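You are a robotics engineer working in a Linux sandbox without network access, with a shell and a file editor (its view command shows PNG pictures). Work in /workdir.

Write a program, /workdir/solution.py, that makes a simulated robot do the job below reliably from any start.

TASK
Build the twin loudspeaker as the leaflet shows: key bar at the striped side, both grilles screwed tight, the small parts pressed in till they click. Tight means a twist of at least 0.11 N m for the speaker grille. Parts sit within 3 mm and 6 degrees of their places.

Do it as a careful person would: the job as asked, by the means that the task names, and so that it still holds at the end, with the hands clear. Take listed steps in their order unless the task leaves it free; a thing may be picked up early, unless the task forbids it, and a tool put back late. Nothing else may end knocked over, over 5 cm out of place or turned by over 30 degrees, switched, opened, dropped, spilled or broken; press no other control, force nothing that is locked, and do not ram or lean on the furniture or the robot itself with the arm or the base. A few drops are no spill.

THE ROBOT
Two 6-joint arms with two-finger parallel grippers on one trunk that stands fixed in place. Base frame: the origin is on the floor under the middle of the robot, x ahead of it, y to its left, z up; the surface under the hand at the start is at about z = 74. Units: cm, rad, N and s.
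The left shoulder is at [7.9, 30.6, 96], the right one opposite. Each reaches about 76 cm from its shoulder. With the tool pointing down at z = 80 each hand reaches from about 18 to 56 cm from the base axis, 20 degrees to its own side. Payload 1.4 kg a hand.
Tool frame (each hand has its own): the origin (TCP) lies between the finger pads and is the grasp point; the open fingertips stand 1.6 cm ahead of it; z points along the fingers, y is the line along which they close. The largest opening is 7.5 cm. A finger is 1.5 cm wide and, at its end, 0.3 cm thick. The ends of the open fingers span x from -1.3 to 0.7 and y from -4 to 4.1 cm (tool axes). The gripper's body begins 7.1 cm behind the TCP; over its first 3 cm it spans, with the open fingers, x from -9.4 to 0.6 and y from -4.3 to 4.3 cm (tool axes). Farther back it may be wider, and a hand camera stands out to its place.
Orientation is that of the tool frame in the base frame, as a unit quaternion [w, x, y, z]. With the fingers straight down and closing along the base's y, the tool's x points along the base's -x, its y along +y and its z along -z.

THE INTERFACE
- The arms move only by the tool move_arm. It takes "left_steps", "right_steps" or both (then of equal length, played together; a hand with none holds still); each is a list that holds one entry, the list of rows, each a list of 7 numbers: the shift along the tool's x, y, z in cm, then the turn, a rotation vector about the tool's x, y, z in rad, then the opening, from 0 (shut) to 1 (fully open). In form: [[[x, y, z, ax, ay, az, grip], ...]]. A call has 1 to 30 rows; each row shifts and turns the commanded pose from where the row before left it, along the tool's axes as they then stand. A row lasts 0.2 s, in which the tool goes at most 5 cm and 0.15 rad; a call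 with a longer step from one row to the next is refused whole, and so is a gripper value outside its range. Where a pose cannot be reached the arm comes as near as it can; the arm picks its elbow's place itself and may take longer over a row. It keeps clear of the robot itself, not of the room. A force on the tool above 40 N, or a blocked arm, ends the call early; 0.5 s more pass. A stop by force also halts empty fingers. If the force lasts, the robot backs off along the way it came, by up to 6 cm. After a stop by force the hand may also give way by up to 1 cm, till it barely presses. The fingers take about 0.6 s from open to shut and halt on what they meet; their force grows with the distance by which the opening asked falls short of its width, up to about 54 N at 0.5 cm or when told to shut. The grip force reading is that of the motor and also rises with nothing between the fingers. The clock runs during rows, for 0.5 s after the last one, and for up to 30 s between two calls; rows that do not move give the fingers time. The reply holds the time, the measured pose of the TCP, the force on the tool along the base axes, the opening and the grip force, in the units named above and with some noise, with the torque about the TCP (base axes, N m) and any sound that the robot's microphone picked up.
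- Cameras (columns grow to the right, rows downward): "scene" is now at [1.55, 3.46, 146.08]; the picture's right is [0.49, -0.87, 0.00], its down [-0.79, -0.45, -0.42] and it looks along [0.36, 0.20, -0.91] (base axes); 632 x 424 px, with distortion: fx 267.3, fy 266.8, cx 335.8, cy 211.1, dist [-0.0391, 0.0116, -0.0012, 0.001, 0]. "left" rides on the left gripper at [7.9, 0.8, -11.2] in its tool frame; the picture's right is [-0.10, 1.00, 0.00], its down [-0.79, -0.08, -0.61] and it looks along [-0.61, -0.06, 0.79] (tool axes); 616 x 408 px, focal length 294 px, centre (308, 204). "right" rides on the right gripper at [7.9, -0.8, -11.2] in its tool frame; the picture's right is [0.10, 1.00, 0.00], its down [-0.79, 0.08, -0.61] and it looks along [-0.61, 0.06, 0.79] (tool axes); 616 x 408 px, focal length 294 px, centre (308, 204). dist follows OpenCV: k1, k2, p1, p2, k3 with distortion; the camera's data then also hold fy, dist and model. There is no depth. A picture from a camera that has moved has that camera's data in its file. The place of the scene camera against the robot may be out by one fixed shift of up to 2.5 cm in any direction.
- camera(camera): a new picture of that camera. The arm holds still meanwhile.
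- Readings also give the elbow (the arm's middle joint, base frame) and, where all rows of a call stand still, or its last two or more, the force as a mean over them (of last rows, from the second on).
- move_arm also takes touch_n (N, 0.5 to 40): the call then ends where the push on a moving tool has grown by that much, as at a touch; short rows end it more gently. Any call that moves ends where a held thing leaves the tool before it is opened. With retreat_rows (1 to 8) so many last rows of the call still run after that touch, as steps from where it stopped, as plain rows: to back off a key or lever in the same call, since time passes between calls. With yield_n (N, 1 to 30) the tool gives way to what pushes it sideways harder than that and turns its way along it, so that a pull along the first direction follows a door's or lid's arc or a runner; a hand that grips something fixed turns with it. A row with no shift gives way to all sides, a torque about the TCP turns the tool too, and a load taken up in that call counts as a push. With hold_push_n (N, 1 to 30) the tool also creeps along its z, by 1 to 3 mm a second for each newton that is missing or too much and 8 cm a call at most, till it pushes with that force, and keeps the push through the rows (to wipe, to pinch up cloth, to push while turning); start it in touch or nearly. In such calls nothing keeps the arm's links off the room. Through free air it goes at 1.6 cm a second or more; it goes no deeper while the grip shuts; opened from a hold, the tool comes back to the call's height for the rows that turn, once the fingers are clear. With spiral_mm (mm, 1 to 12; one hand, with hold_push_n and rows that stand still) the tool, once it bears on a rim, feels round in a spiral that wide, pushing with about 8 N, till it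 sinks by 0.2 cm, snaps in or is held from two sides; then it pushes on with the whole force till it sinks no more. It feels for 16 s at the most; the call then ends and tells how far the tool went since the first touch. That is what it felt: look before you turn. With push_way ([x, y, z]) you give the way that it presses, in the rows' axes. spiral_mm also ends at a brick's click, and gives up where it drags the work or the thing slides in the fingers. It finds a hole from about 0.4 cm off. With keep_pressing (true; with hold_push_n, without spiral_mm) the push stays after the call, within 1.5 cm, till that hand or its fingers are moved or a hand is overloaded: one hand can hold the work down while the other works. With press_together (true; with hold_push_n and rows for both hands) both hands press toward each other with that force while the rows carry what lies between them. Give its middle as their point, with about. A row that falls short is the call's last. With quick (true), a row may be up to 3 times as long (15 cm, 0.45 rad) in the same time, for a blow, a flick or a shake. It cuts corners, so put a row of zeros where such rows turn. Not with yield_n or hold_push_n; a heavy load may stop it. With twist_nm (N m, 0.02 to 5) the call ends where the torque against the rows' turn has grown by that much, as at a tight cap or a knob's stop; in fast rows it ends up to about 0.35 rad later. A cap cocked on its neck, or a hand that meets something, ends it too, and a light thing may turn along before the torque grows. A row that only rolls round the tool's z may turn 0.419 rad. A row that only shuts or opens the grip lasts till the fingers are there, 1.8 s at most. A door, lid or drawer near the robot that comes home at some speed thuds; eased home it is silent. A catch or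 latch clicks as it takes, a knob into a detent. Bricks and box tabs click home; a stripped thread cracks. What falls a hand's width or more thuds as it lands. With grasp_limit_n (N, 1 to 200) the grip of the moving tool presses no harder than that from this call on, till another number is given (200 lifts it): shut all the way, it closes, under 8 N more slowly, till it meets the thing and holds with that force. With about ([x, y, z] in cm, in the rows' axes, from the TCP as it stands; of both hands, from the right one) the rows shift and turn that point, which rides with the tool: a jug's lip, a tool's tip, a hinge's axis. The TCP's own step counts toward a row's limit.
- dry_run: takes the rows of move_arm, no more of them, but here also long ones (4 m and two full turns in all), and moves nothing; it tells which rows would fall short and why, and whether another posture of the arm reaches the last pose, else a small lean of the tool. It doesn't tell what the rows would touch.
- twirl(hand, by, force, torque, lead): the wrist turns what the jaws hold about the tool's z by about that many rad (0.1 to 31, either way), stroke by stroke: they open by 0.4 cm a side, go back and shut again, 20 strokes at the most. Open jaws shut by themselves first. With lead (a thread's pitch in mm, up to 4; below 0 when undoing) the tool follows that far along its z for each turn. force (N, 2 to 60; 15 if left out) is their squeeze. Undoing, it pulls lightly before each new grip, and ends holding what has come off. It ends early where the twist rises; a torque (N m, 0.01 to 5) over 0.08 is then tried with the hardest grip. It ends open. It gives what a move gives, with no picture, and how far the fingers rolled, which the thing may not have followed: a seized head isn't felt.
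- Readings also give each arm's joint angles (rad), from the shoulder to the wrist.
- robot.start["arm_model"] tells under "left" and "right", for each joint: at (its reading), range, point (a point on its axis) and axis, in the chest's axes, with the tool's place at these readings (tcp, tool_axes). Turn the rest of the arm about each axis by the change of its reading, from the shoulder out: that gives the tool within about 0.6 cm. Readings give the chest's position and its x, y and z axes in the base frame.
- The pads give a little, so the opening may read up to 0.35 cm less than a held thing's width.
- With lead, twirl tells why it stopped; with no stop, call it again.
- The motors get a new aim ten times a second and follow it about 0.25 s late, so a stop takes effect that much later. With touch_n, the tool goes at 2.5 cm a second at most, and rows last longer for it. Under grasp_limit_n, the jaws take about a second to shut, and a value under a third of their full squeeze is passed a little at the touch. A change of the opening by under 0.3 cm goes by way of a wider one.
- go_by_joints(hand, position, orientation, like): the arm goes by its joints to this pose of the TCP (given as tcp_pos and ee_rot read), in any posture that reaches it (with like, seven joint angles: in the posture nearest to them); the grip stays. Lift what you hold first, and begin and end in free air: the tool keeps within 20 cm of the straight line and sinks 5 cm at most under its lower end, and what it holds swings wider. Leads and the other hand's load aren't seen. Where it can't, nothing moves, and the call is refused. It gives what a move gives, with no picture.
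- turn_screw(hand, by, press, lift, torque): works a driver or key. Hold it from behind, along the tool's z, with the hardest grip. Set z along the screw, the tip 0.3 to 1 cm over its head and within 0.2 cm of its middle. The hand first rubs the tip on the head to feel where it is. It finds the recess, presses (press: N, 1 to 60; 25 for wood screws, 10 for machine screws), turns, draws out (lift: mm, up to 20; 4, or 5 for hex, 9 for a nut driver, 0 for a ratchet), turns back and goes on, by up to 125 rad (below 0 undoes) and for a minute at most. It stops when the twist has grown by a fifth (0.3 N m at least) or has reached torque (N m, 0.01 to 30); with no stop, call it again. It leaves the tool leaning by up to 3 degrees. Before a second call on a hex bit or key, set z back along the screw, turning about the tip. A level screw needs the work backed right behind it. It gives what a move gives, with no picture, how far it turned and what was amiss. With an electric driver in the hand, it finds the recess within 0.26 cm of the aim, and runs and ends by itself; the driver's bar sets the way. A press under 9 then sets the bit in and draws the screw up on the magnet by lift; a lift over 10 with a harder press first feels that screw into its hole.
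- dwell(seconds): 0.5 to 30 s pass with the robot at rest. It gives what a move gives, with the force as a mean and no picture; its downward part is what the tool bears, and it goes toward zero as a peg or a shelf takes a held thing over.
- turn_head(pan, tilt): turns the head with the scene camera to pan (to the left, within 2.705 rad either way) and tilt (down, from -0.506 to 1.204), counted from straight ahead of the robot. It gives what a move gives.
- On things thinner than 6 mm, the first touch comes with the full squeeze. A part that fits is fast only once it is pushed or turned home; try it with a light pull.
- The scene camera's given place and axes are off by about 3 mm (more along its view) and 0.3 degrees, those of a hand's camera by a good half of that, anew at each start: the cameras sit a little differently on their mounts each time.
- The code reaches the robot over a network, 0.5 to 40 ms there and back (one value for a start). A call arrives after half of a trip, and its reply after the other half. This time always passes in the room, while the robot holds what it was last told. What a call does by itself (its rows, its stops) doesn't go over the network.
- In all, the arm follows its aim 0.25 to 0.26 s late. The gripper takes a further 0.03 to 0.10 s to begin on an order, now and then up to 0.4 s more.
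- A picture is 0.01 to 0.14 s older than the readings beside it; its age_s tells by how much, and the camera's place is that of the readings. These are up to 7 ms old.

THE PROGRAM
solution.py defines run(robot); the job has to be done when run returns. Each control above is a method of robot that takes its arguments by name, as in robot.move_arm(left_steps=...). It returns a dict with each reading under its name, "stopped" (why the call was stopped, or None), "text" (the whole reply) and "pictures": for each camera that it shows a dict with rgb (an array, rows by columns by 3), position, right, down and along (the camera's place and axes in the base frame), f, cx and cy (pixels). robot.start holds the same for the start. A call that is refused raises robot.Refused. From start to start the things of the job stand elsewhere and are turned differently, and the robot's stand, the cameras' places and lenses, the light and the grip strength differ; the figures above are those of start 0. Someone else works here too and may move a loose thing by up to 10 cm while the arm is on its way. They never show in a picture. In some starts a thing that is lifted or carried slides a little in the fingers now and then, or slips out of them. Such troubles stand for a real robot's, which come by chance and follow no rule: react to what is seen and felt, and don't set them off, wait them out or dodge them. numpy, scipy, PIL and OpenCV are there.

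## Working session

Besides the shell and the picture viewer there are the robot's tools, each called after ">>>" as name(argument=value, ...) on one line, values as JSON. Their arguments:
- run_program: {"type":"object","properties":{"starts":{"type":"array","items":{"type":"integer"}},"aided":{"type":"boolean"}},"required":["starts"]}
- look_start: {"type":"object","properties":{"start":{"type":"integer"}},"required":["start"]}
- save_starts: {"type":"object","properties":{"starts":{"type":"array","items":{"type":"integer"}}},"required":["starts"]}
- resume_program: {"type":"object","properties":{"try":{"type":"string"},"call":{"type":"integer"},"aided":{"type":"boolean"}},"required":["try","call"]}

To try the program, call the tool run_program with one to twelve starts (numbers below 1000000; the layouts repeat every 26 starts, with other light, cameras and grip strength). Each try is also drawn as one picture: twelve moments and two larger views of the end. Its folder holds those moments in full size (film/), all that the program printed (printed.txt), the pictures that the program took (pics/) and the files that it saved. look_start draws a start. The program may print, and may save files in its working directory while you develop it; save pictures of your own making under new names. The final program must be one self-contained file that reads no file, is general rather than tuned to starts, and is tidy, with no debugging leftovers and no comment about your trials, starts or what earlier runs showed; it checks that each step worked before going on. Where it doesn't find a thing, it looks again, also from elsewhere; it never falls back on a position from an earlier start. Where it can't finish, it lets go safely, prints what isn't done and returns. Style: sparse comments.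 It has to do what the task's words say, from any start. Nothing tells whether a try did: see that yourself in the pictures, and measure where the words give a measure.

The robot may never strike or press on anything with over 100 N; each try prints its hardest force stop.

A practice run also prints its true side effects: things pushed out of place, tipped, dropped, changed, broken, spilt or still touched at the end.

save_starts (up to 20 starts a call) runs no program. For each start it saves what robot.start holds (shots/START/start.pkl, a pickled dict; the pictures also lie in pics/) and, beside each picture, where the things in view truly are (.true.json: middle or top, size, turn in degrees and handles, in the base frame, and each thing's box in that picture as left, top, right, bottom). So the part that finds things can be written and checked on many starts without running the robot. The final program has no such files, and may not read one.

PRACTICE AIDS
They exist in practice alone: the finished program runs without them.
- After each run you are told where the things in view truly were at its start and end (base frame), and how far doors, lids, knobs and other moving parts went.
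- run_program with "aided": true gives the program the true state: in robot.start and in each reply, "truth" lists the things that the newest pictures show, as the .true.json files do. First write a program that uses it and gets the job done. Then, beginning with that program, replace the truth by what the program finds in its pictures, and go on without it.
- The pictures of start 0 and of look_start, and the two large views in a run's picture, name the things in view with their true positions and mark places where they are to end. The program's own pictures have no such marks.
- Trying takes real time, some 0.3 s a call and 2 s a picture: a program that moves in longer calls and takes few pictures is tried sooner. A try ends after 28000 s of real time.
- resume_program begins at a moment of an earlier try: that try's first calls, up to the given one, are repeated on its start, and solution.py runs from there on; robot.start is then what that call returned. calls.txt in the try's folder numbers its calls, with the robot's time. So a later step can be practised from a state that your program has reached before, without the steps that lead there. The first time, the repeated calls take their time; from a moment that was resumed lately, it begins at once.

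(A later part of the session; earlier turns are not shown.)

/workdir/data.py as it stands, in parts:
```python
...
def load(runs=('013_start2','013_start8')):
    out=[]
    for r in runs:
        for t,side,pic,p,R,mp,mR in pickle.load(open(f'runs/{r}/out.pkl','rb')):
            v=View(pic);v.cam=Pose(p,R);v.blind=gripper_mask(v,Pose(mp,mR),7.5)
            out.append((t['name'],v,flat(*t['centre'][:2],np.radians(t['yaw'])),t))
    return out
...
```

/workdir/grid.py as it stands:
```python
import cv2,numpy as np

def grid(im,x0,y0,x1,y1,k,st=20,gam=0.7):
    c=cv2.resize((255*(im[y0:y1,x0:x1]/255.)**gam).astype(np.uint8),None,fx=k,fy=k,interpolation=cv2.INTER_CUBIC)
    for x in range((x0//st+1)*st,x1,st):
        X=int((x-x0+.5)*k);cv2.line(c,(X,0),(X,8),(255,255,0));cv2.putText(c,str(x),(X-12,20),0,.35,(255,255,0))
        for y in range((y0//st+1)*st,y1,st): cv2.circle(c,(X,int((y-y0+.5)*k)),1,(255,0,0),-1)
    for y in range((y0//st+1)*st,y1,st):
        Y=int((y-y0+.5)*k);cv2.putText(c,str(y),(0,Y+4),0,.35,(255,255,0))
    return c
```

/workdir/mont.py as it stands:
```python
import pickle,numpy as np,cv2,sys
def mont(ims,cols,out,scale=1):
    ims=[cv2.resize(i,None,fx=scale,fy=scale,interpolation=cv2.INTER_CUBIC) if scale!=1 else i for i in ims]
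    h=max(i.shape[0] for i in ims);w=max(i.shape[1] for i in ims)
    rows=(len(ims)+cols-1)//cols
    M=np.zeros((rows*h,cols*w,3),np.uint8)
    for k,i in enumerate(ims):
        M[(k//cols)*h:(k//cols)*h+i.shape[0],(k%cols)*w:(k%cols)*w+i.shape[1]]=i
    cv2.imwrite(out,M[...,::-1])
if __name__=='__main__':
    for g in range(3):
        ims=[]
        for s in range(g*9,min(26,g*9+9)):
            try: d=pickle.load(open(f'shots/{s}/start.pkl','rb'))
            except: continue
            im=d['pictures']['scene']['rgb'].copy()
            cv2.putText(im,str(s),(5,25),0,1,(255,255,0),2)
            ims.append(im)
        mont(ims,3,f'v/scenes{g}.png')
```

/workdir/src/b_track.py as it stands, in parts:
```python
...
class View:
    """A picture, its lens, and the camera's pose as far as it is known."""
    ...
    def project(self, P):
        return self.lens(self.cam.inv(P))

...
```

>>> run_program(starts=[0,1,2,3,4,5,6,7,8,9,10,11], aided=true)

```text
start 0: the program ran to its end; ended at 32 s after 26 calls; force stops 0; side effects: none; picture: runs/014_start0/film.png
truly, at the start (base frame, cm): speaker case middle [40.6, 34.0, 76.5], turned -96.0 degrees; battery pack middle [52.7, 60.6, 74.9], turned -41.0 degrees; damping pad middle [45.1, 79.4, 75.0], turned 91.0 degrees; damping pad middle [23.9, 61.8, 75.0], turned 82.0 degrees; baffle plate middle [37.0, 60.2, 74.7], turned -93.0 degrees; speaker driver middle [23.2, -14.0, 75.5], turned 56.0 degrees; speaker driver middle [57.3, 17.3, 75.5], turned 113.0 degrees; radio module middle [35.6, -8.2, 74.7], turned -161.0 degrees; push rivet middle [39.2, -17.8, 75.0], turned -170.0 degrees; push rivet middle [44.7, -19.2, 75.0], turned -59.0 degrees; push rivet middle [54.2, 38.9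, 75.0], turned -178.0 degrees; speaker grille middle [24.8, 15.2, 74.6], turned 76.0 degrees; speaker grille middle [21.4, -1.1, 74.6], turned 123.0 degrees; tweeter middle [30.5, -4.5, 75.1], turned -110.0 degrees; bass tube middle [61.5, 2.6, 75.7], turned 39.0 degrees; red button middle [33.6, 11.8, 74.8], turned -48.0 degrees
truly, at the end (base frame, cm): speaker case middle [40.6, 34.0, 76.5], turned -96.0 degrees; battery pack middle [52.7, 60.6, 74.9], turned -41.0 degrees; amplifier board middle [21.5, 78.9, 74.7], turned 142.0 degrees; damping pad middle [45.1, 79.4, 75.0], turned 91.0 degrees; damping pad middle [23.9, 61.8, 75.0], turned 82.0 degrees; baffle plate middle [37.0, 60.2, 74.7], turned -93.0 degrees; speaker driver middle [23.2, -14.0, 75.5], turned 56.0 degrees; speaker driver middle [57.3, 17.3, 75.5], turned 113.0 degrees; radio module middle [35.6, -8.2, 74.7], turned -161.0 degrees; push rivet middle [39.2, -17.8, 75.0], turned -170.0 degrees; push rivet middle [44.7, -19.2, 75.0], turned -59.0 degrees; speaker grille middle [24.8, 15.2, 74.6], turned 76.0 degrees; speaker grille middle [21.4, -1.1, 74.6], turned 123.0 degrees; tweeter middle [30.5, -4.5, 75.1], turned -110.0 degrees; bass tube middle [61.5, 2.6, 75.7], turned 39.0 degrees; red button middle [33.6, 11.8, 74.8], turned -48.0 degrees

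start 1: the program ran to its end; ended at 31 s after 26 calls; force stops 0; side effects: none; picture: runs/014_start1/film.png
truly, at the start (base frame, cm): speaker case middle [62.1, -3.2, 76.5], turned -93.0 degrees; battery pack middle [59.1, 14.6, 74.9], turned 146.0 degrees; amplifier board middle [47.7, 43.1, 74.7], turned -156.0 degrees; damping pad middle [65.0, 40.6, 75.0], turned 171.0 degrees; damping pad middle [53.7, 33.3, 75.0], turned 26.0 degrees; baffle plate middle [42.1, 17.2, 74.7], turned 66.0 degrees; speaker driver middle [71.5, -44.2, 75.5], turned 152.0 degrees; speaker driver middle [44.1, -13.2, 75.5], turned 178.0 degrees; radio module middle [32.5, -8.2, 74.7], turned 39.0 degrees; push rivet middle [45.6, -7.9, 75.0], turned 22.0 degrees; push rivet middle [39.1, -33.4, 75.0], turned 111.0 degrees; push rivet middle [37.1, -28.6, 75.0], turned -88.0 degrees; speaker grille middle [46.5, -40.6, 74.6], turned -85.0 degrees; speaker grille middle [33.6, -45.6, 74.6], turned 101.0 degrees; tweeter middle [49.5, -22.6, 75.1], turned 80.0 degrees; bass tube middle [36.1, -23.1, 75.7], turned 1.0 degrees
truly, at the end (base frame, cm): speaker case middle [62.1, -3.2, 76.5], turned -93.0 degrees; battery pack middle [59.1, 14.6, 74.9], turned 146.0 degrees; amplifier board middle [47.7, 43.1, 74.7], turned -156.0 degrees; damping pad middle [65.0, 40.6, 75.0], turned 171.0 degrees; damping pad middle [53.7, 33.3, 75.0], turned 26.0 degrees; baffle plate middle [42.1, 17.2, 74.7], turned 66.0 degrees; speaker driver middle [71.5, -44.2, 75.5], turned 152.0 degrees; speaker driver middle [44.1, -13.2, 75.5], turned 178.0 degrees; radio module middle [32.5, -8.2, 74.7], turned 39.0 degrees; push rivet middle [45.6, -7.9, 75.0], turned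 22.0 degrees; push rivet middle [63.7, -44.5, 75.0], turned -142.0 degrees; push rivet middle [39.1, -33.4, 75.0], turned 111.0 degrees; push rivet middle [37.1, -28.6, 75.0], turned -88.0 degrees; speaker grille middle [46.5, -40.6, 74.6], turned -85.0 degrees; speaker grille middle [33.6, -45.6, 74.6], turned 101.0 degrees; tweeter middle [49.5, -22.6, 75.1], turned 80.0 degrees

start 2: the program ran to its end; ended at 32 s after 26 calls; force stops 0; side effects: none; picture: runs/014_start2/film.png
truly, at the start (base frame, cm): speaker case middle [53.0, 5.0, 76.5], turned -90.0 degrees; battery pack middle [49.7, 24.8, 74.9], turned 36.0 degrees; amplifier board middle [41.2, 11.5, 74.7], turned 88.0 degrees; damping pad middle [49.3, 33.1, 75.0], turned -110.0 degrees; damping pad middle [35.6, 50.0, 75.0], turned 114.0 degrees; baffle plate middle [36.3, 29.5, 74.7], turned -88.0 degrees; speaker driver middle [32.8, -38.4, 75.5], turned 23.0 degrees; speaker driver middle [40.9, -0.9, 75.5], turned 115.0 degrees; radio module middle [45.7, -35.0, 74.7], turned -166.0 degrees; push rivet middle [57.1, 19.6, 75.0], turned 84.0 degrees; push rivet middle [39.9, -15.6, 75.0], turned -84.0 degrees; push rivet middle [34.4, 9.7, 75.0], turned -67.0 degrees; push rivet middle [44.0, -18.9, 75.0], turned 152.0 degrees; speaker grille middle [40.8, -26.9, 74.6], turned -134.0 degrees; speaker grille middle [45.0, -52.5, 74.6], turned -105.0 degrees; tweeter middle [61.1, -34.0, 75.1], turned 28.0 degrees
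truly, at the end (base frame, cm): speaker case middle [53.0, 5.0, 76.5], turned -90.0 degrees; battery pack middle [49.7, 24.8, 74.9], turned 36.0 degrees; amplifier board middle [41.2, 11.5, 74.7], turned 88.0 degrees; damping pad middle [49.3, 33.1, 75.0], turned -110.0 degrees; damping pad middle [35.6, 50.0, 75.0], turned 114.0 degrees; baffle plate middle [36.3, 29.5, 74.7], turned -88.0 degrees; speaker driver middle [32.8, -38.4, 75.5], turned 23.0 degrees; speaker driver middle [40.9, -0.9, 75.5], turned 115.0 degrees; radio module middle [45.7, -35.0, 74.7], turned -166.0 degrees; push rivet middle [57.1, 19.6, 75.0], turned 84.0 degrees; push rivet middle [39.9, -15.6, 75.0], turned -84.0 degrees; push rivet middle [34.4, 9.7, 75.0], turned -67.0 degrees; push rivet middle [44.0, -18.9, 75.0], turned 152.0 degrees; speaker grille middle [40.8, -26.9, 74.6], turned -134.0 degrees; speaker grille middle [45.0, -52.5, 74.6], turned -105.0 degrees; tweeter middle [61.1, -34.0, 75.1], turned 28.0 degrees

start 3: the program ran to its end; ended at 31 s after 26 calls; force stops 0; side effects: none; picture: runs/014_start3/film.png
truly, at the start (base frame, cm): speaker case middle [59.7, 8.7, 76.5], turned -139.0 degrees; battery pack middle [57.3, 30.4, 74.9], turned -12.0 degrees; amplifier board middle [71.1, 33.2, 74.7], turned -112.0 degrees; damping pad middle [58.8, 44.7, 75.0], turned 2.0 degrees; damping pad middle [61.6, 39.1, 75.0], turned -105.0 degrees; baffle plate middle [43.9, 35.7, 74.7], turned -97.0 degrees; speaker driver middle [43.1, -2.1, 75.5], turned -165.0 degrees; speaker driver middle [43.5, -31.9, 75.5], turned -164.0 degrees; radio module middle [33.6, -13.4, 74.7], turned 143.0 degrees; push rivet middle [68.0, -35.4,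 75.0], turned -151.0 degrees; push rivet middle [44.8, 8.1, 75.0], turned 142.0 degrees; push rivet middle [51.3, -9.6, 75.0], turned 51.0 degrees; push rivet middle [41.8, -23.3, 75.0], turned -41.0 degrees; speaker grille middle [72.8, -24.8, 74.6], turned 14.0 degrees; speaker grille middle [51.0, -36.0, 74.6], turned 91.0 degrees; tweeter middle [58.5, -34.7, 75.1], turned -130.0 degrees
truly, at the end (base frame, cm): speaker case middle [59.7, 8.7, 76.5], turned -139.0 degrees; battery pack middle [57.3, 30.4, 74.9], turned -12.0 degrees; amplifier board middle [71.1, 33.2, 74.7], turned -112.0 degrees; damping pad middle [58.8, 44.7, 75.0], turned 2.0 degrees; damping pad middle [61.6, 39.1, 75.0], turned -105.0 degrees; baffle plate middle [43.9, 35.7, 74.7], turned -97.0 degrees; speaker driver middle [43.1, -2.1, 75.5], turned -165.0 degrees; speaker driver middle [43.5, -31.9, 75.5], turned -164.0 degrees; radio module middle [33.6, -13.4, 74.7], turned 143.0 degrees; push rivet middle [68.0, -35.4, 75.0], turned -151.0 degrees; push rivet middle [44.8, 8.1, 75.0], turned 142.0 degrees; push rivet middle [51.3, -9.6, 75.0], turned 51.0 degrees; push rivet middle [41.8, -23.3, 75.0], turned -41.0 degrees; speaker grille middle [72.8, -24.8, 74.6], turned 14.0 degrees; speaker grille middle [51.0, -36.0, 74.6], turned 91.0 degrees; tweeter middle [58.5, -34.7, 75.1], turned -130.0 degrees

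start 4: the program ran to its end; ended at 31 s after 26 calls; force stops 0; side effects: none; picture: runs/014_start4/film.png
truly, at the start (base frame, cm): speaker case middle [54.5, 14.0, 76.5], turned 98.0 degrees; battery pack middle [70.8, 52.0, 74.9], turned -24.0 degrees; amplifier board middle [34.8, 60.5, 74.7], turned -75.0 degrees; damping pad middle [64.8, 35.5, 75.0], turned -56.0 degrees; baffle plate middle [45.3, 40.7, 74.7], turned -17.0 degrees; speaker driver middle [28.0, -9.6, 75.5], turned 24.0 degrees; speaker driver middle [28.1, 9.9, 75.5], turned -101.0 degrees; radio module middle [73.7, -4.4, 74.7], turned 28.0 degrees; push rivet middle [44.6, 13.0, 75.0], turned -139.0 degrees; push rivet middle [43.0, 18.0, 75.0], turned 21.0 degrees; push rivet middle [61.5, -0.7, 75.0], turned 177.0 degrees; push rivet middle [54.9, -36.1, 75.0], turned -1.0 degrees; speaker grille middle [41.0, -24.0, 74.6], turned 87.0 degrees; speaker grille middle [50.9, -25.5, 74.6], turned -40.0 degrees; tweeter middle [70.7, -18.4, 75.1], turned 7.0 degrees; bass tube middle [60.2, -30.2, 75.7], turned -105.0 degrees
truly, at the end (base frame, cm): speaker case middle [54.5, 14.0, 76.5], turned 98.0 degrees; battery pack middle [70.8, 52.0, 74.9], turned -24.0 degrees; amplifier board middle [34.8, 60.5, 74.7], turned -75.0 degrees; damping pad middle [53.8, 67.7, 75.0], turned -171.0 degrees; damping pad middle [64.8, 35.5, 75.0], turned -56.0 degrees; baffle plate middle [45.3, 40.7, 74.7], turned -17.0 degrees; speaker driver middle [28.0, -9.6, 75.5], turned 24.0 degrees; speaker driver middle [28.1, 9.9, 75.5], turned -101.0 degrees; radio module middle [73.7, -4.4, 74.7], turned 28.0 degrees; push rivet middle [44.6, 13.0, 75.0], turned -139.0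 degrees; push rivet middle [61.5, -0.7, 75.0], turned 177.0 degrees; push rivet middle [54.9, -36.1, 75.0], turned -1.0 degrees; speaker grille middle [41.0, -24.0, 74.6], turned 87.0 degrees; speaker grille middle [50.9, -25.5, 74.6], turned -40.0 degrees; tweeter middle [70.7, -18.4, 75.1], turned 7.0 degrees; bass tube middle [60.2, -30.2, 75.7], turned -105.0 degrees

start 5: the program ran to its end; ended at 32 s after 26 calls; force stops 0; side effects: none; picture: runs/014_start5/film.png
truly, at the start (base frame, cm): speaker case middle [53.0, 15.0, 76.5], turned -90.0 degrees; battery pack middle [62.8, 24.0, 74.9], turned 90.0 degrees; amplifier board middle [62.2, 55.6, 74.7], turned -69.0 degrees; damping pad middle [59.7, 37.2, 75.0], turned -111.0 degrees; baffle plate middle [34.7, 34.3, 74.7], turned -67.0 degrees; speaker driver middle [34.7, 12.3, 75.5], turned 45.0 degrees; speaker driver middle [65.5, -1.9, 75.5], turned 91.0 degrees; radio module middle [40.0, -33.4, 74.7], turned 156.0 degrees; push rivet middle [65.4, -11.9, 75.0], turned -43.0 degrees; push rivet middle [29.0, -13.8, 75.0], turned 70.0 degrees; push rivet middle [42.7, -19.5, 75.0], turned 9.0 degrees; speaker grille middle [32.6, -27.7, 74.6], turned 104.0 degrees; speaker grille middle [53.9, -28.1, 74.6], turned -3.0 degrees; tweeter middle [58.0, -20.7, 75.1], turned 160.0 degrees; bass tube middle [35.0, -5.4, 75.7], turned 124.0 degrees; red button middle [66.7, 6.8, 74.8], turned -68.0 degrees
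truly, at the end (base frame, cm): speaker case middle [53.0, 15.0, 76.5], turned -90.0 degrees; battery pack middle [62.8, 24.0, 74.9], turned 90.0 degrees; amplifier board middle [62.2, 55.6, 74.7], turned -69.0 degrees; damping pad middle [35.0, 57.8, 75.0], turned -49.0 degrees; damping pad middle [59.7, 37.2, 75.0], turned -111.0 degrees; baffle plate middle [34.7, 34.3, 74.7], turned -67.0 degrees; speaker driver middle [34.7, 12.3, 75.5], turned 45.0 degrees; speaker driver middle [65.5, -1.9, 75.5], turned 91.0 degrees; radio module middle [40.0, -33.4, 74.7], turned 156.0 degrees; push rivet middle [29.0, -13.8, 75.0], turned 70.0 degrees; push rivet middle [42.7, -19.5, 75.0], turned 9.0 degrees; speaker grille middle [32.6, -27.7, 74.6], turned 104.0 degrees; speaker grille middle [53.9, -28.1, 74.6], turned -3.0 degrees; tweeter middle [58.0, -20.7, 75.1], turned 160.0 degrees; bass tube middle [35.0, -5.4, 75.7], turned 124.0 degrees; red button middle [66.7, 6.8, 74.8], turned -68.0 degrees

start 6: the program ran to its end; ended at 32 s after 26 calls; force stops 0; side effects: none; picture: runs/014_start6/film.png
truly, at the start (base frame, cm): speaker case middle [55.4, 5.0, 76.5], turned 91.0 degrees; battery pack middle [34.9, 20.9, 74.9], turned -11.0 degrees; amplifier board middle [40.4, 13.8, 74.7], turned 170.0 degrees; damping pad middle [49.0, 31.1, 75.0], turned 123.0 degrees; damping pad middle [64.8, 31.6, 75.0], turned -116.0 degrees; baffle plate middle [34.1, 1.2, 74.7], turned 180.0 degrees; speaker driver middle [60.7, -42.1, 75.5], turned 71.0 degrees; speaker driver middle [38.5, -20.8, 75.5], turned 101.0 degrees; radio module middle [68.0, -28.3, 74.7], turned 93.0 degrees; push rivet middle [64.1, -11.4, 75.0], turned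 108.0 degrees; push rivet middle [43.7, -32.6, 75.0], turned 67.0 degrees; push rivet middle [44.0, -46.0, 75.0], turned 177.0 degrees; push rivet middle [29.5, -13.8, 75.0], turned 129.0 degrees; speaker grille middle [33.0, -31.2, 74.6], turned -144.0 degrees; speaker grille middle [29.7, -42.4, 74.6], turned -115.0 degrees; tweeter middle [43.7, -14.3, 75.1], turned 48.0 degrees
truly, at the end (base frame, cm): speaker case middle [55.4, 5.0, 76.5], turned 91.0 degrees; battery pack middle [34.9, 20.9, 74.9], turned -11.0 degrees; amplifier board middle [40.4, 13.8, 74.7], turned 170.0 degrees; damping pad middle [49.0, 31.1, 75.0], turned 123.0 degrees; damping pad middle [64.8, 31.6, 75.0], turned -116.0 degrees; baffle plate middle [34.1, 1.2, 74.7], turned 180.0 degrees; speaker driver middle [60.7, -42.1, 75.5], turned 71.0 degrees; speaker driver middle [38.5, -20.8, 75.5], turned 101.0 degrees; radio module middle [68.0, -28.3, 74.7], turned 93.0 degrees; push rivet middle [43.7, -32.6, 75.0], turned 67.0 degrees; push rivet middle [44.0, -46.0, 75.0], turned 177.0 degrees; push rivet middle [29.5, -13.8, 75.0], turned 129.0 degrees; speaker grille middle [33.0, -31.2, 74.6], turned -144.0 degrees; speaker grille middle [29.7, -42.4, 74.6], turned -115.0 degrees; tweeter middle [43.7, -14.3, 75.1], turned 48.0 degrees; bass tube middle [44.9, -53.6, 75.7], turned -23.0 degrees

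start 7: the program ran to its end; ended at 32 s after 26 calls; force stops 0; side effects: none; picture: runs/014_start7/film.png
truly, at the start (base frame, cm): speaker case middle [53.8, 10.2, 76.5], turned -98.0 degrees; battery pack middle [41.0, 41.2, 74.9], turned -100.0 degrees; amplifier board middle [52.2, 29.7, 74.7], turned -141.0 degrees; damping pad middle [31.0, 28.2, 75.0], turned 61.0 degrees; damping pad middle [37.1, 22.6, 75.0], turned -123.0 degrees; baffle plate middle [57.5, 46.3, 74.7], turned -92.0 degrees; speaker driver middle [42.8, -6.4, 75.5], turned -123.0 degrees; speaker driver middle [35.9, 5.8, 75.5], turned 23.0 degrees; radio module middle [65.2, 15.7, 74.7], turned 4.0 degrees; push rivet middle [39.2, -11.8, 75.0], turned -22.0 degrees; push rivet middle [36.0, 12.1, 75.0], turned -36.0 degrees; push rivet middle [37.3, 16.6, 75.0], turned -46.0 degrees; speaker grille middle [39.2, -19.8, 74.6], turned -26.0 degrees; speaker grille middle [32.2, -33.0, 74.6], turned -162.0 degrees; tweeter middle [45.3, -28.9, 75.1], turned -155.0 degrees; bass tube middle [64.9, -13.9, 75.7], turned -112.0 degrees
truly, at the end (base frame, cm): speaker case middle [53.8, 10.2, 76.5], turned -98.0 degrees; battery pack middle [41.0, 41.2, 74.9], turned -100.0 degrees; amplifier board middle [52.2, 29.7, 74.7], turned -141.0 degrees; damping pad middle [31.0, 28.2, 75.0], turned 61.0 degrees; damping pad middle [37.1, 22.6, 75.0], turned -123.0 degrees; baffle plate middle [57.5, 46.3, 74.7], turned -92.0 degrees; speaker driver middle [42.8, -6.4, 75.5], turned -123.0 degrees; speaker driver middle [35.9, 5.8, 75.5], turned 23.0 degrees; radio module middle [65.2, 15.7, 74.7], turned 4.0 degrees; push rivet middle [39.2, -11.8, 75.0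], turned -22.0 degrees; push rivet middle [36.0, 12.1, 75.0], turned -36.0 degrees; push rivet middle [37.3, 16.6, 75.0], turned -46.0 degrees; speaker grille middle [39.2, -19.8, 74.6], turned -26.0 degrees; speaker grille middle [32.2, -33.0, 74.6], turned -162.0 degrees; tweeter middle [45.3, -28.9, 75.1], turned -155.0 degrees; bass tube middle [64.9, -13.9, 75.7], turned -112.0 degrees

start 8: the program ran to its end; ended at 32 s after 26 calls; force stops 0; side effects: none; picture: runs/014_start8/film.png
truly, at the start (base frame, cm): speaker case middle [54.8, -4.7, 76.5], turned -92.0 degrees; battery pack middle [41.6, -5.2, 74.9], turned -71.0 degrees; amplifier board middle [57.4, 15.5, 74.7], turned -72.0 degrees; damping pad middle [50.1, 25.1, 75.0], turned 124.0 degrees; damping pad middle [59.8, 38.3, 75.0], turned -57.0 degrees; baffle plate middle [34.3, 22.8, 74.7], turned 65.0 degrees; speaker driver middle [61.4, -54.3, 75.5], turned 99.0 degrees; speaker driver middle [33.9, 5.2, 75.5], turned -42.0 degrees; radio module middle [39.8, -17.9, 74.7], turned 50.0 degrees; push rivet middle [47.8, 10.1, 75.0], turned 5.0 degrees; push rivet middle [39.1, -52.5, 75.0], turned -25.0 degrees; push rivet middle [48.2, -47.2, 75.0], turned -71.0 degrees; push rivet middle [43.8, -15.4, 75.0], turned 93.0 degrees; speaker grille middle [39.4, -31.9, 74.6], turned -110.0 degrees; speaker grille middle [55.3, -47.0, 74.6], turned 90.0 degrees; tweeter middle [28.0, -33.0, 75.1], turned -177.0 degrees
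truly, at the end (base frame, cm): speaker case middle [54.8, -4.7, 76.5], turned -92.0 degrees; battery pack middle [41.6, -5.2, 74.9], turned -71.0 degrees; amplifier board middle [57.4, 15.5, 74.7], turned -72.0 degrees; damping pad middle [50.1, 25.1, 75.0], turned 124.0 degrees; damping pad middle [59.8, 38.3, 75.0], turned -57.0 degrees; baffle plate middle [34.3, 22.8, 74.7], turned 65.0 degrees; speaker driver middle [61.4, -54.3, 75.5], turned 99.0 degrees; speaker driver middle [33.9, 5.2, 75.5], turned -42.0 degrees; radio module middle [39.8, -17.9, 74.7], turned 50.0 degrees; push rivet middle [47.8, 10.1, 75.0], turned 5.0 degrees; push rivet middle [39.1, -52.5, 75.0], turned -25.0 degrees; push rivet middle [48.2, -47.2, 75.0], turned -71.0 degrees; push rivet middle [43.8, -15.4, 75.0], turned 93.0 degrees; speaker grille middle [39.4, -31.9, 74.6], turned -110.0 degrees; speaker grille middle [55.3, -47.0, 74.6], turned 90.0 degrees; tweeter middle [28.0, -33.0, 75.1], turned -177.0 degrees

start 9: the program ran to its end; ended at 31 s after 26 calls; force stops 0; side effects: none; picture: runs/014_start9/film.png
truly, at the start (base frame, cm): speaker case middle [57.0, 14.8, 76.5], turned 0.0 degrees; battery pack middle [68.4, 47.3, 74.9], turned -63.0 degrees; amplifier board middle [47.3, 51.7, 74.7], turned 67.0 degrees; damping pad middle [65.3, 57.4, 75.0], turned -124.0 degrees; damping pad middle [29.9, 55.0, 75.0], turned 13.0 degrees; baffle plate middle [42.3, 33.2, 74.7], turned 33.0 degrees; speaker driver middle [35.2, 3.6, 75.5], turned -30.0 degrees; speaker driver middle [77.1, -8.5, 75.5], turned -32.0 degrees; radio module middle [46.5, -11.0, 74.9], turned -66.0 degrees; push rivet middle [41.2, -3.6, 75.0], turned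 -141.0 degrees; push rivet middle [26.1, -1.0, 75.0], turned 35.0 degrees; push rivet middle [27.8, -26.9, 75.0], turned -50.0 degrees; push rivet middle [42.7, 6.8, 75.0], turned -14.0 degrees; speaker grille middle [36.1, -17.1, 74.6], turned 172.0 degrees; speaker grille middle [39.4, -35.5, 74.6], turned -167.0 degrees; tweeter middle [65.6, -1.2, 75.1], turned 82.0 degrees
truly, at the end (base frame, cm): speaker case middle [57.0, 14.8, 76.5], turned 0.0 degrees; battery pack middle [68.4, 47.3, 74.9], turned -63.0 degrees; amplifier board middle [47.3, 51.7, 74.7], turned 67.0 degrees; damping pad middle [65.3, 57.4, 75.0], turned -124.0 degrees; damping pad middle [29.9, 55.0, 75.0], turned 13.0 degrees; baffle plate middle [42.3, 33.2, 74.7], turned 33.0 degrees; speaker driver middle [35.2, 3.6, 75.5], turned -30.0 degrees; speaker driver middle [77.1, -8.5, 75.5], turned -32.0 degrees; radio module middle [46.5, -11.0, 74.9], turned -66.0 degrees; push rivet middle [41.2, -3.6, 75.0], turned -141.0 degrees; push rivet middle [26.1, -1.0, 75.0], turned 35.0 degrees; push rivet middle [27.8, -26.9, 75.0], turned -50.0 degrees; push rivet middle [42.7, 6.8, 75.0], turned -14.0 degrees; speaker grille middle [36.1, -17.1, 74.6], turned 172.0 degrees; speaker grille middle [39.4, -35.5, 74.6], turned -167.0 degrees; tweeter middle [65.6, -1.2, 75.1], turned 82.0 degrees

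start 10: the program ran to its end; ended at 32 s after 26 calls; force stops 0; side effects: none; picture: runs/014_start10/film.png
truly, at the start (base frame, cm): speaker case middle [53.0, 5.0, 76.5], turned -90.0 degrees; battery pack middle [41.1, 13.5, 74.9], turned -92.0 degrees; amplifier board middle [52.6, 24.8, 74.7], turned 31.0 degrees; damping pad middle [57.0, 51.3, 75.0], turned -127.0 degrees; damping pad middle [58.1, 33.7, 75.0], turned 140.0 degrees; baffle plate middle [38.8, 30.2, 74.7], turned -90.0 degrees; speaker driver middle [64.4, 12.5, 75.5], turned -70.0 degrees; speaker driver middle [34.1, 6.1, 75.5], turned -66.0 degrees; radio module middle [72.5, -21.6, 74.7], turned 112.0 degrees; push rivet middle [63.9, -18.4, 75.0], turned -106.0 degrees; push rivet middle [34.7, -25.5, 75.0], turned 165.0 degrees; push rivet middle [45.1, -39.2, 75.0], turned -4.0 degrees; speaker grille middle [43.5, -17.4, 74.6], turned -72.0 degrees; speaker grille middle [56.0, -44.7, 74.6], turned 79.0 degrees; tweeter middle [64.1, 0.1, 75.1], turned 94.0 degrees; bass tube middle [32.1, -17.4, 75.7], turned -151.0 degrees
truly, at the end (base frame, cm): speaker case middle [53.0, 5.0, 76.5], turned -90.0 degrees; battery pack middle [41.1, 13.5, 74.9], turned -92.0 degrees; amplifier board middle [52.6, 24.8, 74.7], turned 31.0 degrees; damping pad middle [57.0, 51.3, 75.0], turned -127.0 degrees; damping pad middle [58.1, 33.7, 75.0], turned 140.0 degrees; baffle plate middle [38.8, 30.2, 74.7], turned -90.0 degrees; speaker driver middle [64.4, 12.5, 75.5], turned -70.0 degrees; speaker driver middle [34.1, 6.1, 75.5], turned -66.0 degrees; radio module middle [72.5, -21.6, 74.7], turned 112.0 degrees; push rivet middle [34.7, -25.5, 75.0],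 turned 165.0 degrees; push rivet middle [44.6, -0.7, 75.0], turned -73.0 degrees; push rivet middle [45.1, -39.2, 75.0], turned -4.0 degrees; speaker grille middle [43.5, -17.4, 74.6], turned -72.0 degrees; speaker grille middle [56.0, -44.7, 74.6], turned 79.0 degrees; tweeter middle [64.1, 0.1, 75.1], turned 94.0 degrees; bass tube middle [32.1, -17.4, 75.7], turned -151.0 degrees

start 11: the program ran to its end; ended at 31 s after 26 calls; force stops 0; side effects: none; picture: runs/014_start11/film.png
truly, at the start (base frame, cm): speaker case middle [52.9, 3.7, 76.5], turned -92.0 degrees; battery pack middle [64.3, 34.9, 74.9], turned 148.0 degrees; amplifier board middle [59.2, 24.8, 74.7], turned 164.0 degrees; damping pad middle [44.6, 44.6, 75.0], turned -83.0 degrees; damping pad middle [53.6, 50.0, 75.0], turned 59.0 degrees; baffle plate middle [34.1, 27.3, 74.7], turned -54.0 degrees; speaker driver middle [64.4, 7.0, 75.5], turned -53.0 degrees; speaker driver middle [74.5, -32.3, 75.5], turned -165.0 degrees; radio module middle [39.3, 5.5, 74.7], turned 18.0 degrees; push rivet middle [37.3, 1.4, 75.0], turned 152.0 degrees; push rivet middle [37.9, -2.4, 75.0], turned 21.0 degrees; push rivet middle [71.7, -17.7, 75.0], turned 133.0 degrees; push rivet middle [63.7, -9.6, 75.0], turned -70.0 degrees; speaker grille middle [34.5, -18.0, 74.6], turned -75.0 degrees; speaker grille middle [39.6, -31.4, 74.6], turned 58.0 degrees; tweeter middle [48.7, -41.3, 75.1], turned 164.0 degrees
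truly, at the end (base frame, cm): speaker case middle [52.9, 3.7, 76.5], turned -92.0 degrees; battery pack middle [64.3, 34.9, 74.9], turned 148.0 degrees; amplifier board middle [59.2, 24.8, 74.7], turned 164.0 degrees; damping pad middle [44.6, 44.6, 75.0], turned -83.0 degrees; damping pad middle [53.6, 50.0, 75.0], turned 59.0 degrees; baffle plate middle [34.1, 27.3, 74.7], turned -54.0 degrees; speaker driver middle [64.4, 7.0, 75.5], turned -53.0 degrees; speaker driver middle [74.5, -32.3, 75.5], turned -165.0 degrees; radio module middle [39.3, 5.5, 74.7], turned 18.0 degrees; push rivet middle [37.3, 1.4, 75.0], turned 152.0 degrees; push rivet middle [37.9, -2.4, 75.0], turned 21.0 degrees; push rivet middle [63.7, -9.6, 75.0], turned -70.0 degrees; speaker grille middle [34.5, -18.0, 74.6], turned -75.0 degrees; speaker grille middle [39.6, -31.4, 74.6], turned 58.0 degrees; tweeter middle [48.7, -41.3, 75.1], turned 164.0 degrees; bass tube middle [32.2, -38.0, 75.7], turned 30.0 degrees
```

```bash
cd /workdir; cat > sv.py <<'EOF'
from lib import *
def log(s): return pickle.load(open(glob.glob(f'runs/01[45]_start{s}/log.pkl')[0],'rb'))
def alltruth(L):
    T={}
    for tag,r in L:
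        for t in r.get('truth',[]): T[(t['name'],tuple(t['centre']))]=t
    return list(T.values())
if __name__=='__main__':
    seen={}
    for s in range(12):
        L=log(s);T=alltruth(L);print(s,len(T),[(t['name'],t['tilt']) for t in T if t.get('tilt',0)>2])
        for t in T: seen.setdefault(t['name'],t)
    for k,t in seen.items(): print(k,t['size'],t['foot_top_z'],t['centre'],[x for x in t if x not in('name','size','centre','foot_top_z','yaw','box','tilt')])
    L=log(4)
    mont([r['pictures'][tag]['rgb'] if tag=='scene' else r['pictures'][tag]['rgb'][::-1,::-1] for tag,r in L if tag in('scene','left','right')],3,'v/a.png')
EOF
python sv.py
```

```text
0 18 []
1 18 []
2 17 []
3 16 []
4 18 []
5 17 [('tweeter', 3)]
6 17 []
7 17 []
8 16 []
9 16 [('radio module', 38)]
10 17 []
11 17 []
speaker case [22.6, 11.6, 5.0] [74.0, 79.0] [40.6, 34.0, 76.5] []
battery pack [7.0, 3.7, 1.8] [74.0, 75.8] [52.7, 60.6, 74.9] []
damping pad [5.0, 2.4, 2.0] [74.0, 76.0] [45.1, 79.4, 75.0] []
baffle plate [21.9, 10.9, 1.4] [74.0, 75.4] [37.0, 60.2, 74.7] []
speaker driver [4.4, 4.4, 3.0] [74.0, 77.0] [23.2, -14.0, 75.5] []
radio module [1.8, 2.6, 1.4] [74.0, 75.4] [35.6, -8.2, 74.7] []
push rivet [1.4, 1.4, 2.0] [74.0, 75.9] [39.2, -17.8, 75.0] []
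speaker grille [5.9, 5.9, 1.2] [74.0, 75.1] [24.8, 15.2, 74.6] []
tweeter [2.7, 2.7, 2.2] [74.0, 76.2] [30.5, -4.5, 75.1] []
bass tube [2.7, 2.7, 3.4] [74.0, 77.4] [61.5, 2.6, 75.7] []
red button [1.4, 1.4, 1.6] [74.0, 75.5] [33.6, 11.8, 74.8] []
amplifier board [6.6, 4.6, 1.4] [74.0, 75.4] [21.5, 78.9, 74.7] []
white button [1.4, 1.4, 1.6] [74.0, 75.5] [41.6, -5.2, 74.8] []
```

View /workdir/v/a.png

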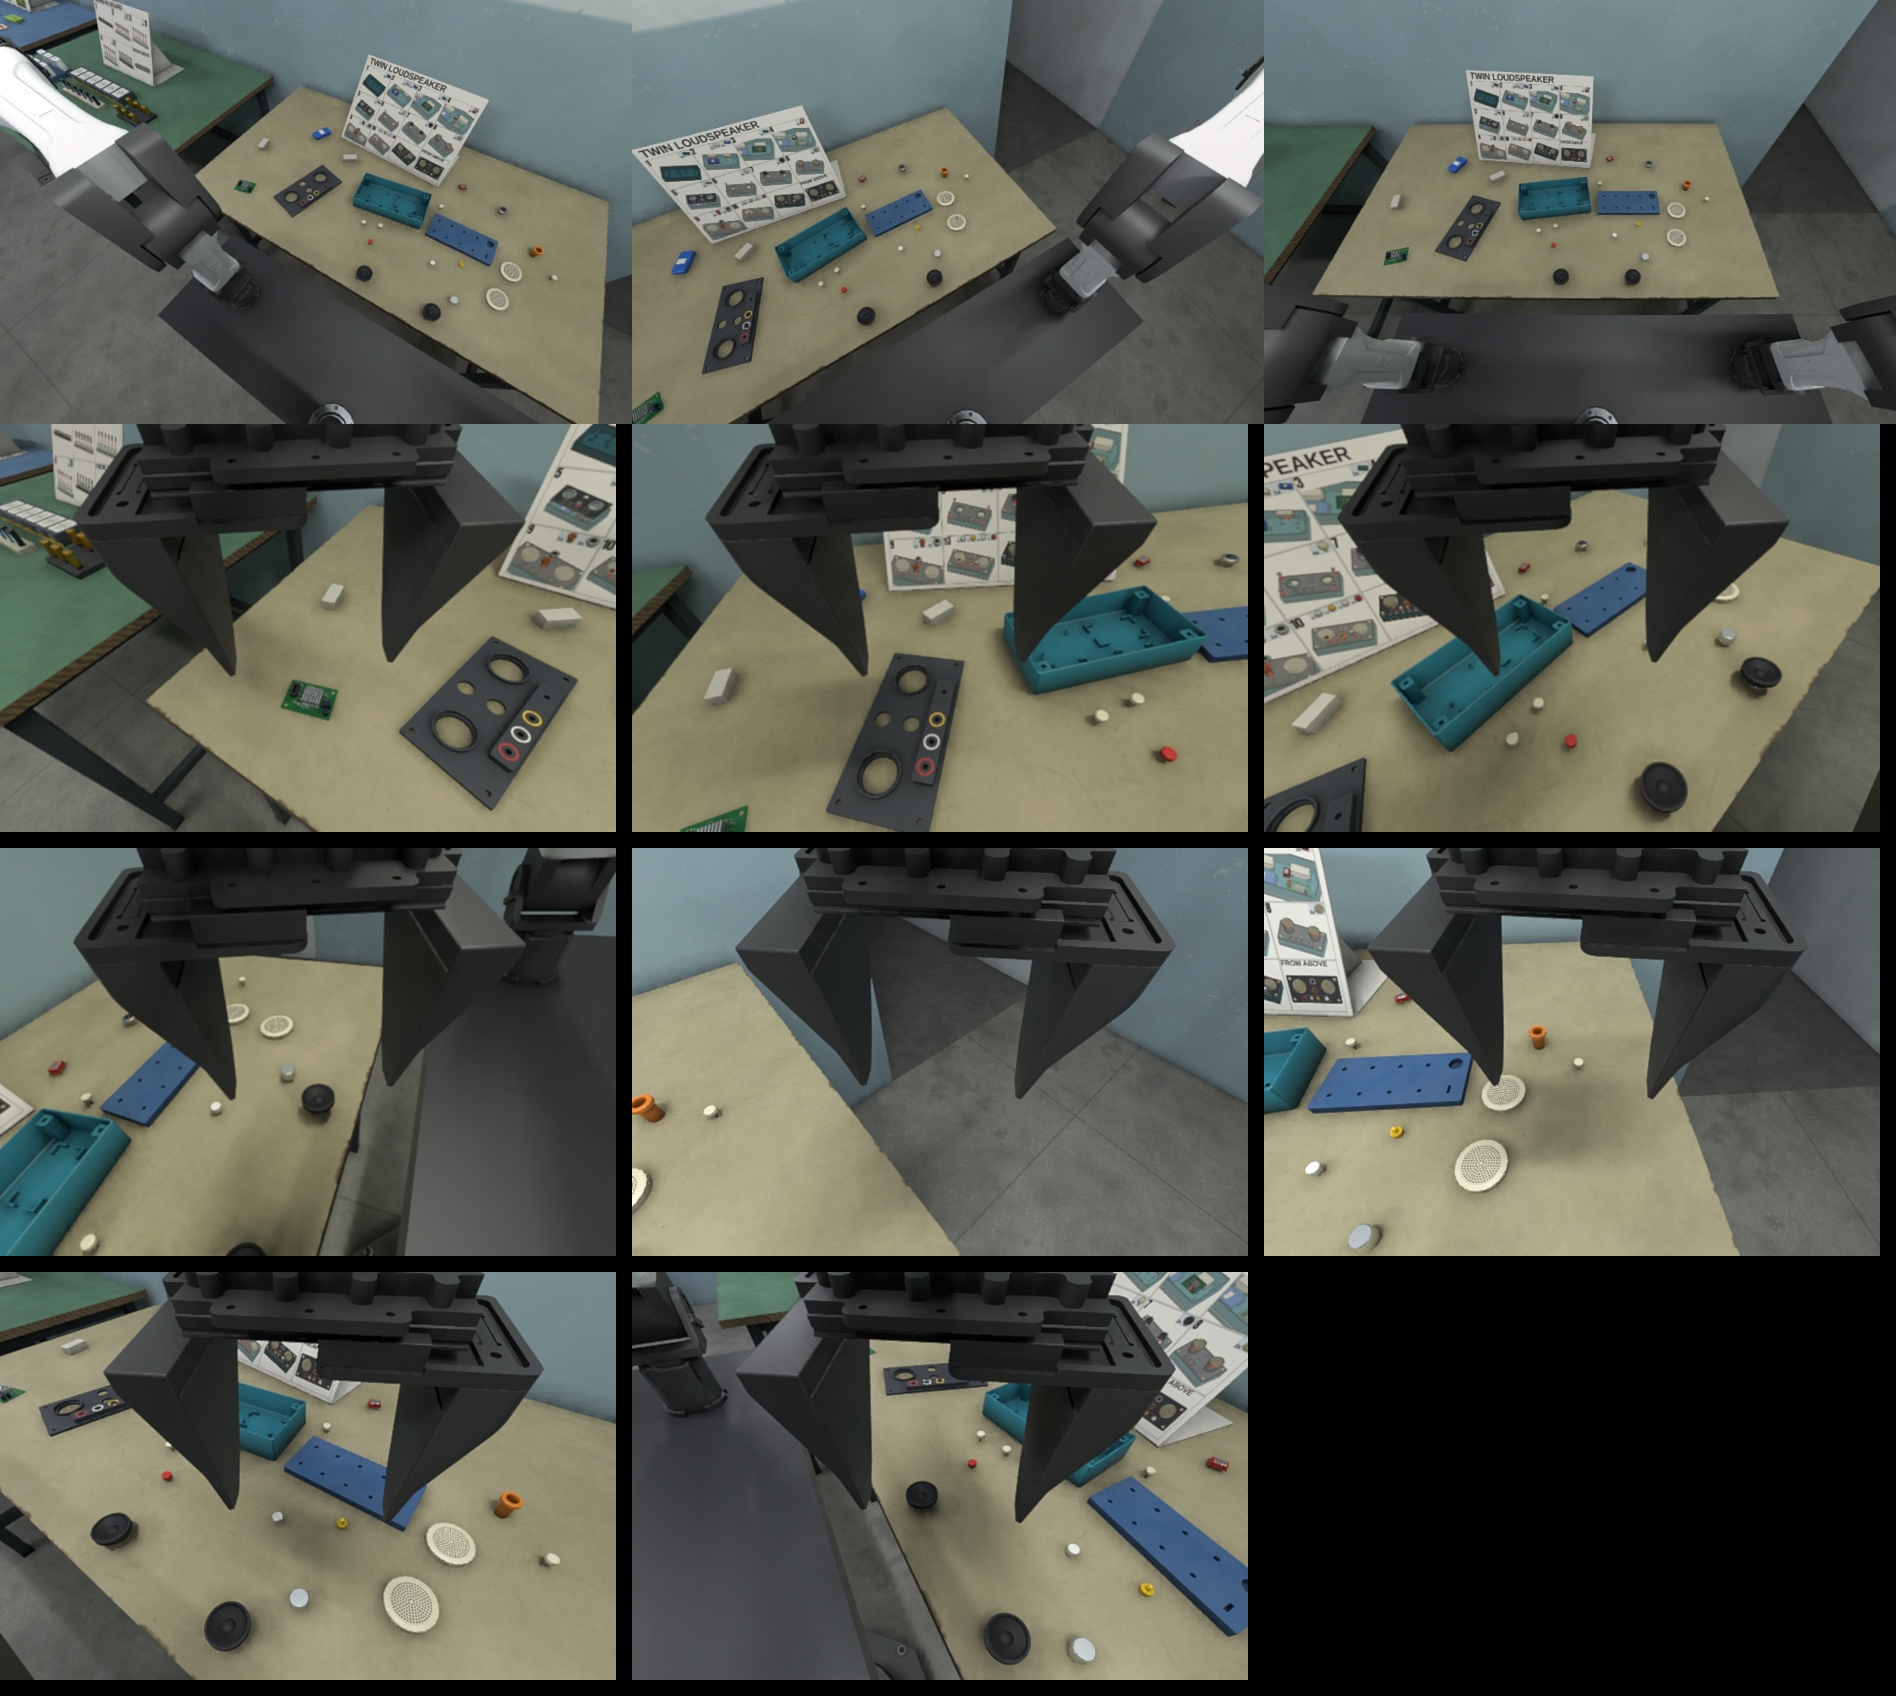

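```bash
cd /workdir; python - <<'EOF'
from sv import *
ims=[]
for s in range(12):
    L=log(s);v=View([r for tag,r in L if tag=='scene'][2]['pictures']['scene'])
    v.cam=v.told
    X,Y=np.meshgrid(np.arange(105,-85,-.3),np.arange(115,5,-.3));uv=v.project(np.stack([Y,X,0*X+74],-1))
    im=cv2.remap(v.rgb,uv.astype(np.float32),None,cv2.INTER_LINEAR)
    for x in range(20,110,20):
        for y in range(-80,101,20): cv2.circle(im,(int((105-y)/.3),int((115-x)/.3)),2 if y else 3,(255,0,255),-1)
    ims.append(im);print(s,v.cam.p,v.f)
mont(ims,3,'v/a.png')
EOF
```

```text
0 [  3.71   0.01 147.17] [267.3 266.8]
1 [  3.72  -0.   147.17] [356.8 356.2]
2 [  3.71   0.   147.16] [306.1 305.5]
3 [  3.73  -0.   147.19] [341.  340.4]
4 [  3.72  -0.01 147.18] [261.8 261.3]
5 [  3.71  -0.01 147.17] [310.3 309.7]
6 [  3.73  -0.01 147.19] [264.9 264.4]
7 [  3.72  -0.01 147.18] [325.2 324.6]
8 [  3.73   0.01 147.19] [357.5 356.8]
9 [  3.71  -0.   147.17] [328.1 327.5]
10 [  3.72   0.01 147.17] [269.4 268.9]
11 [  3.71   0.01 147.17] [338.  337.4]
```

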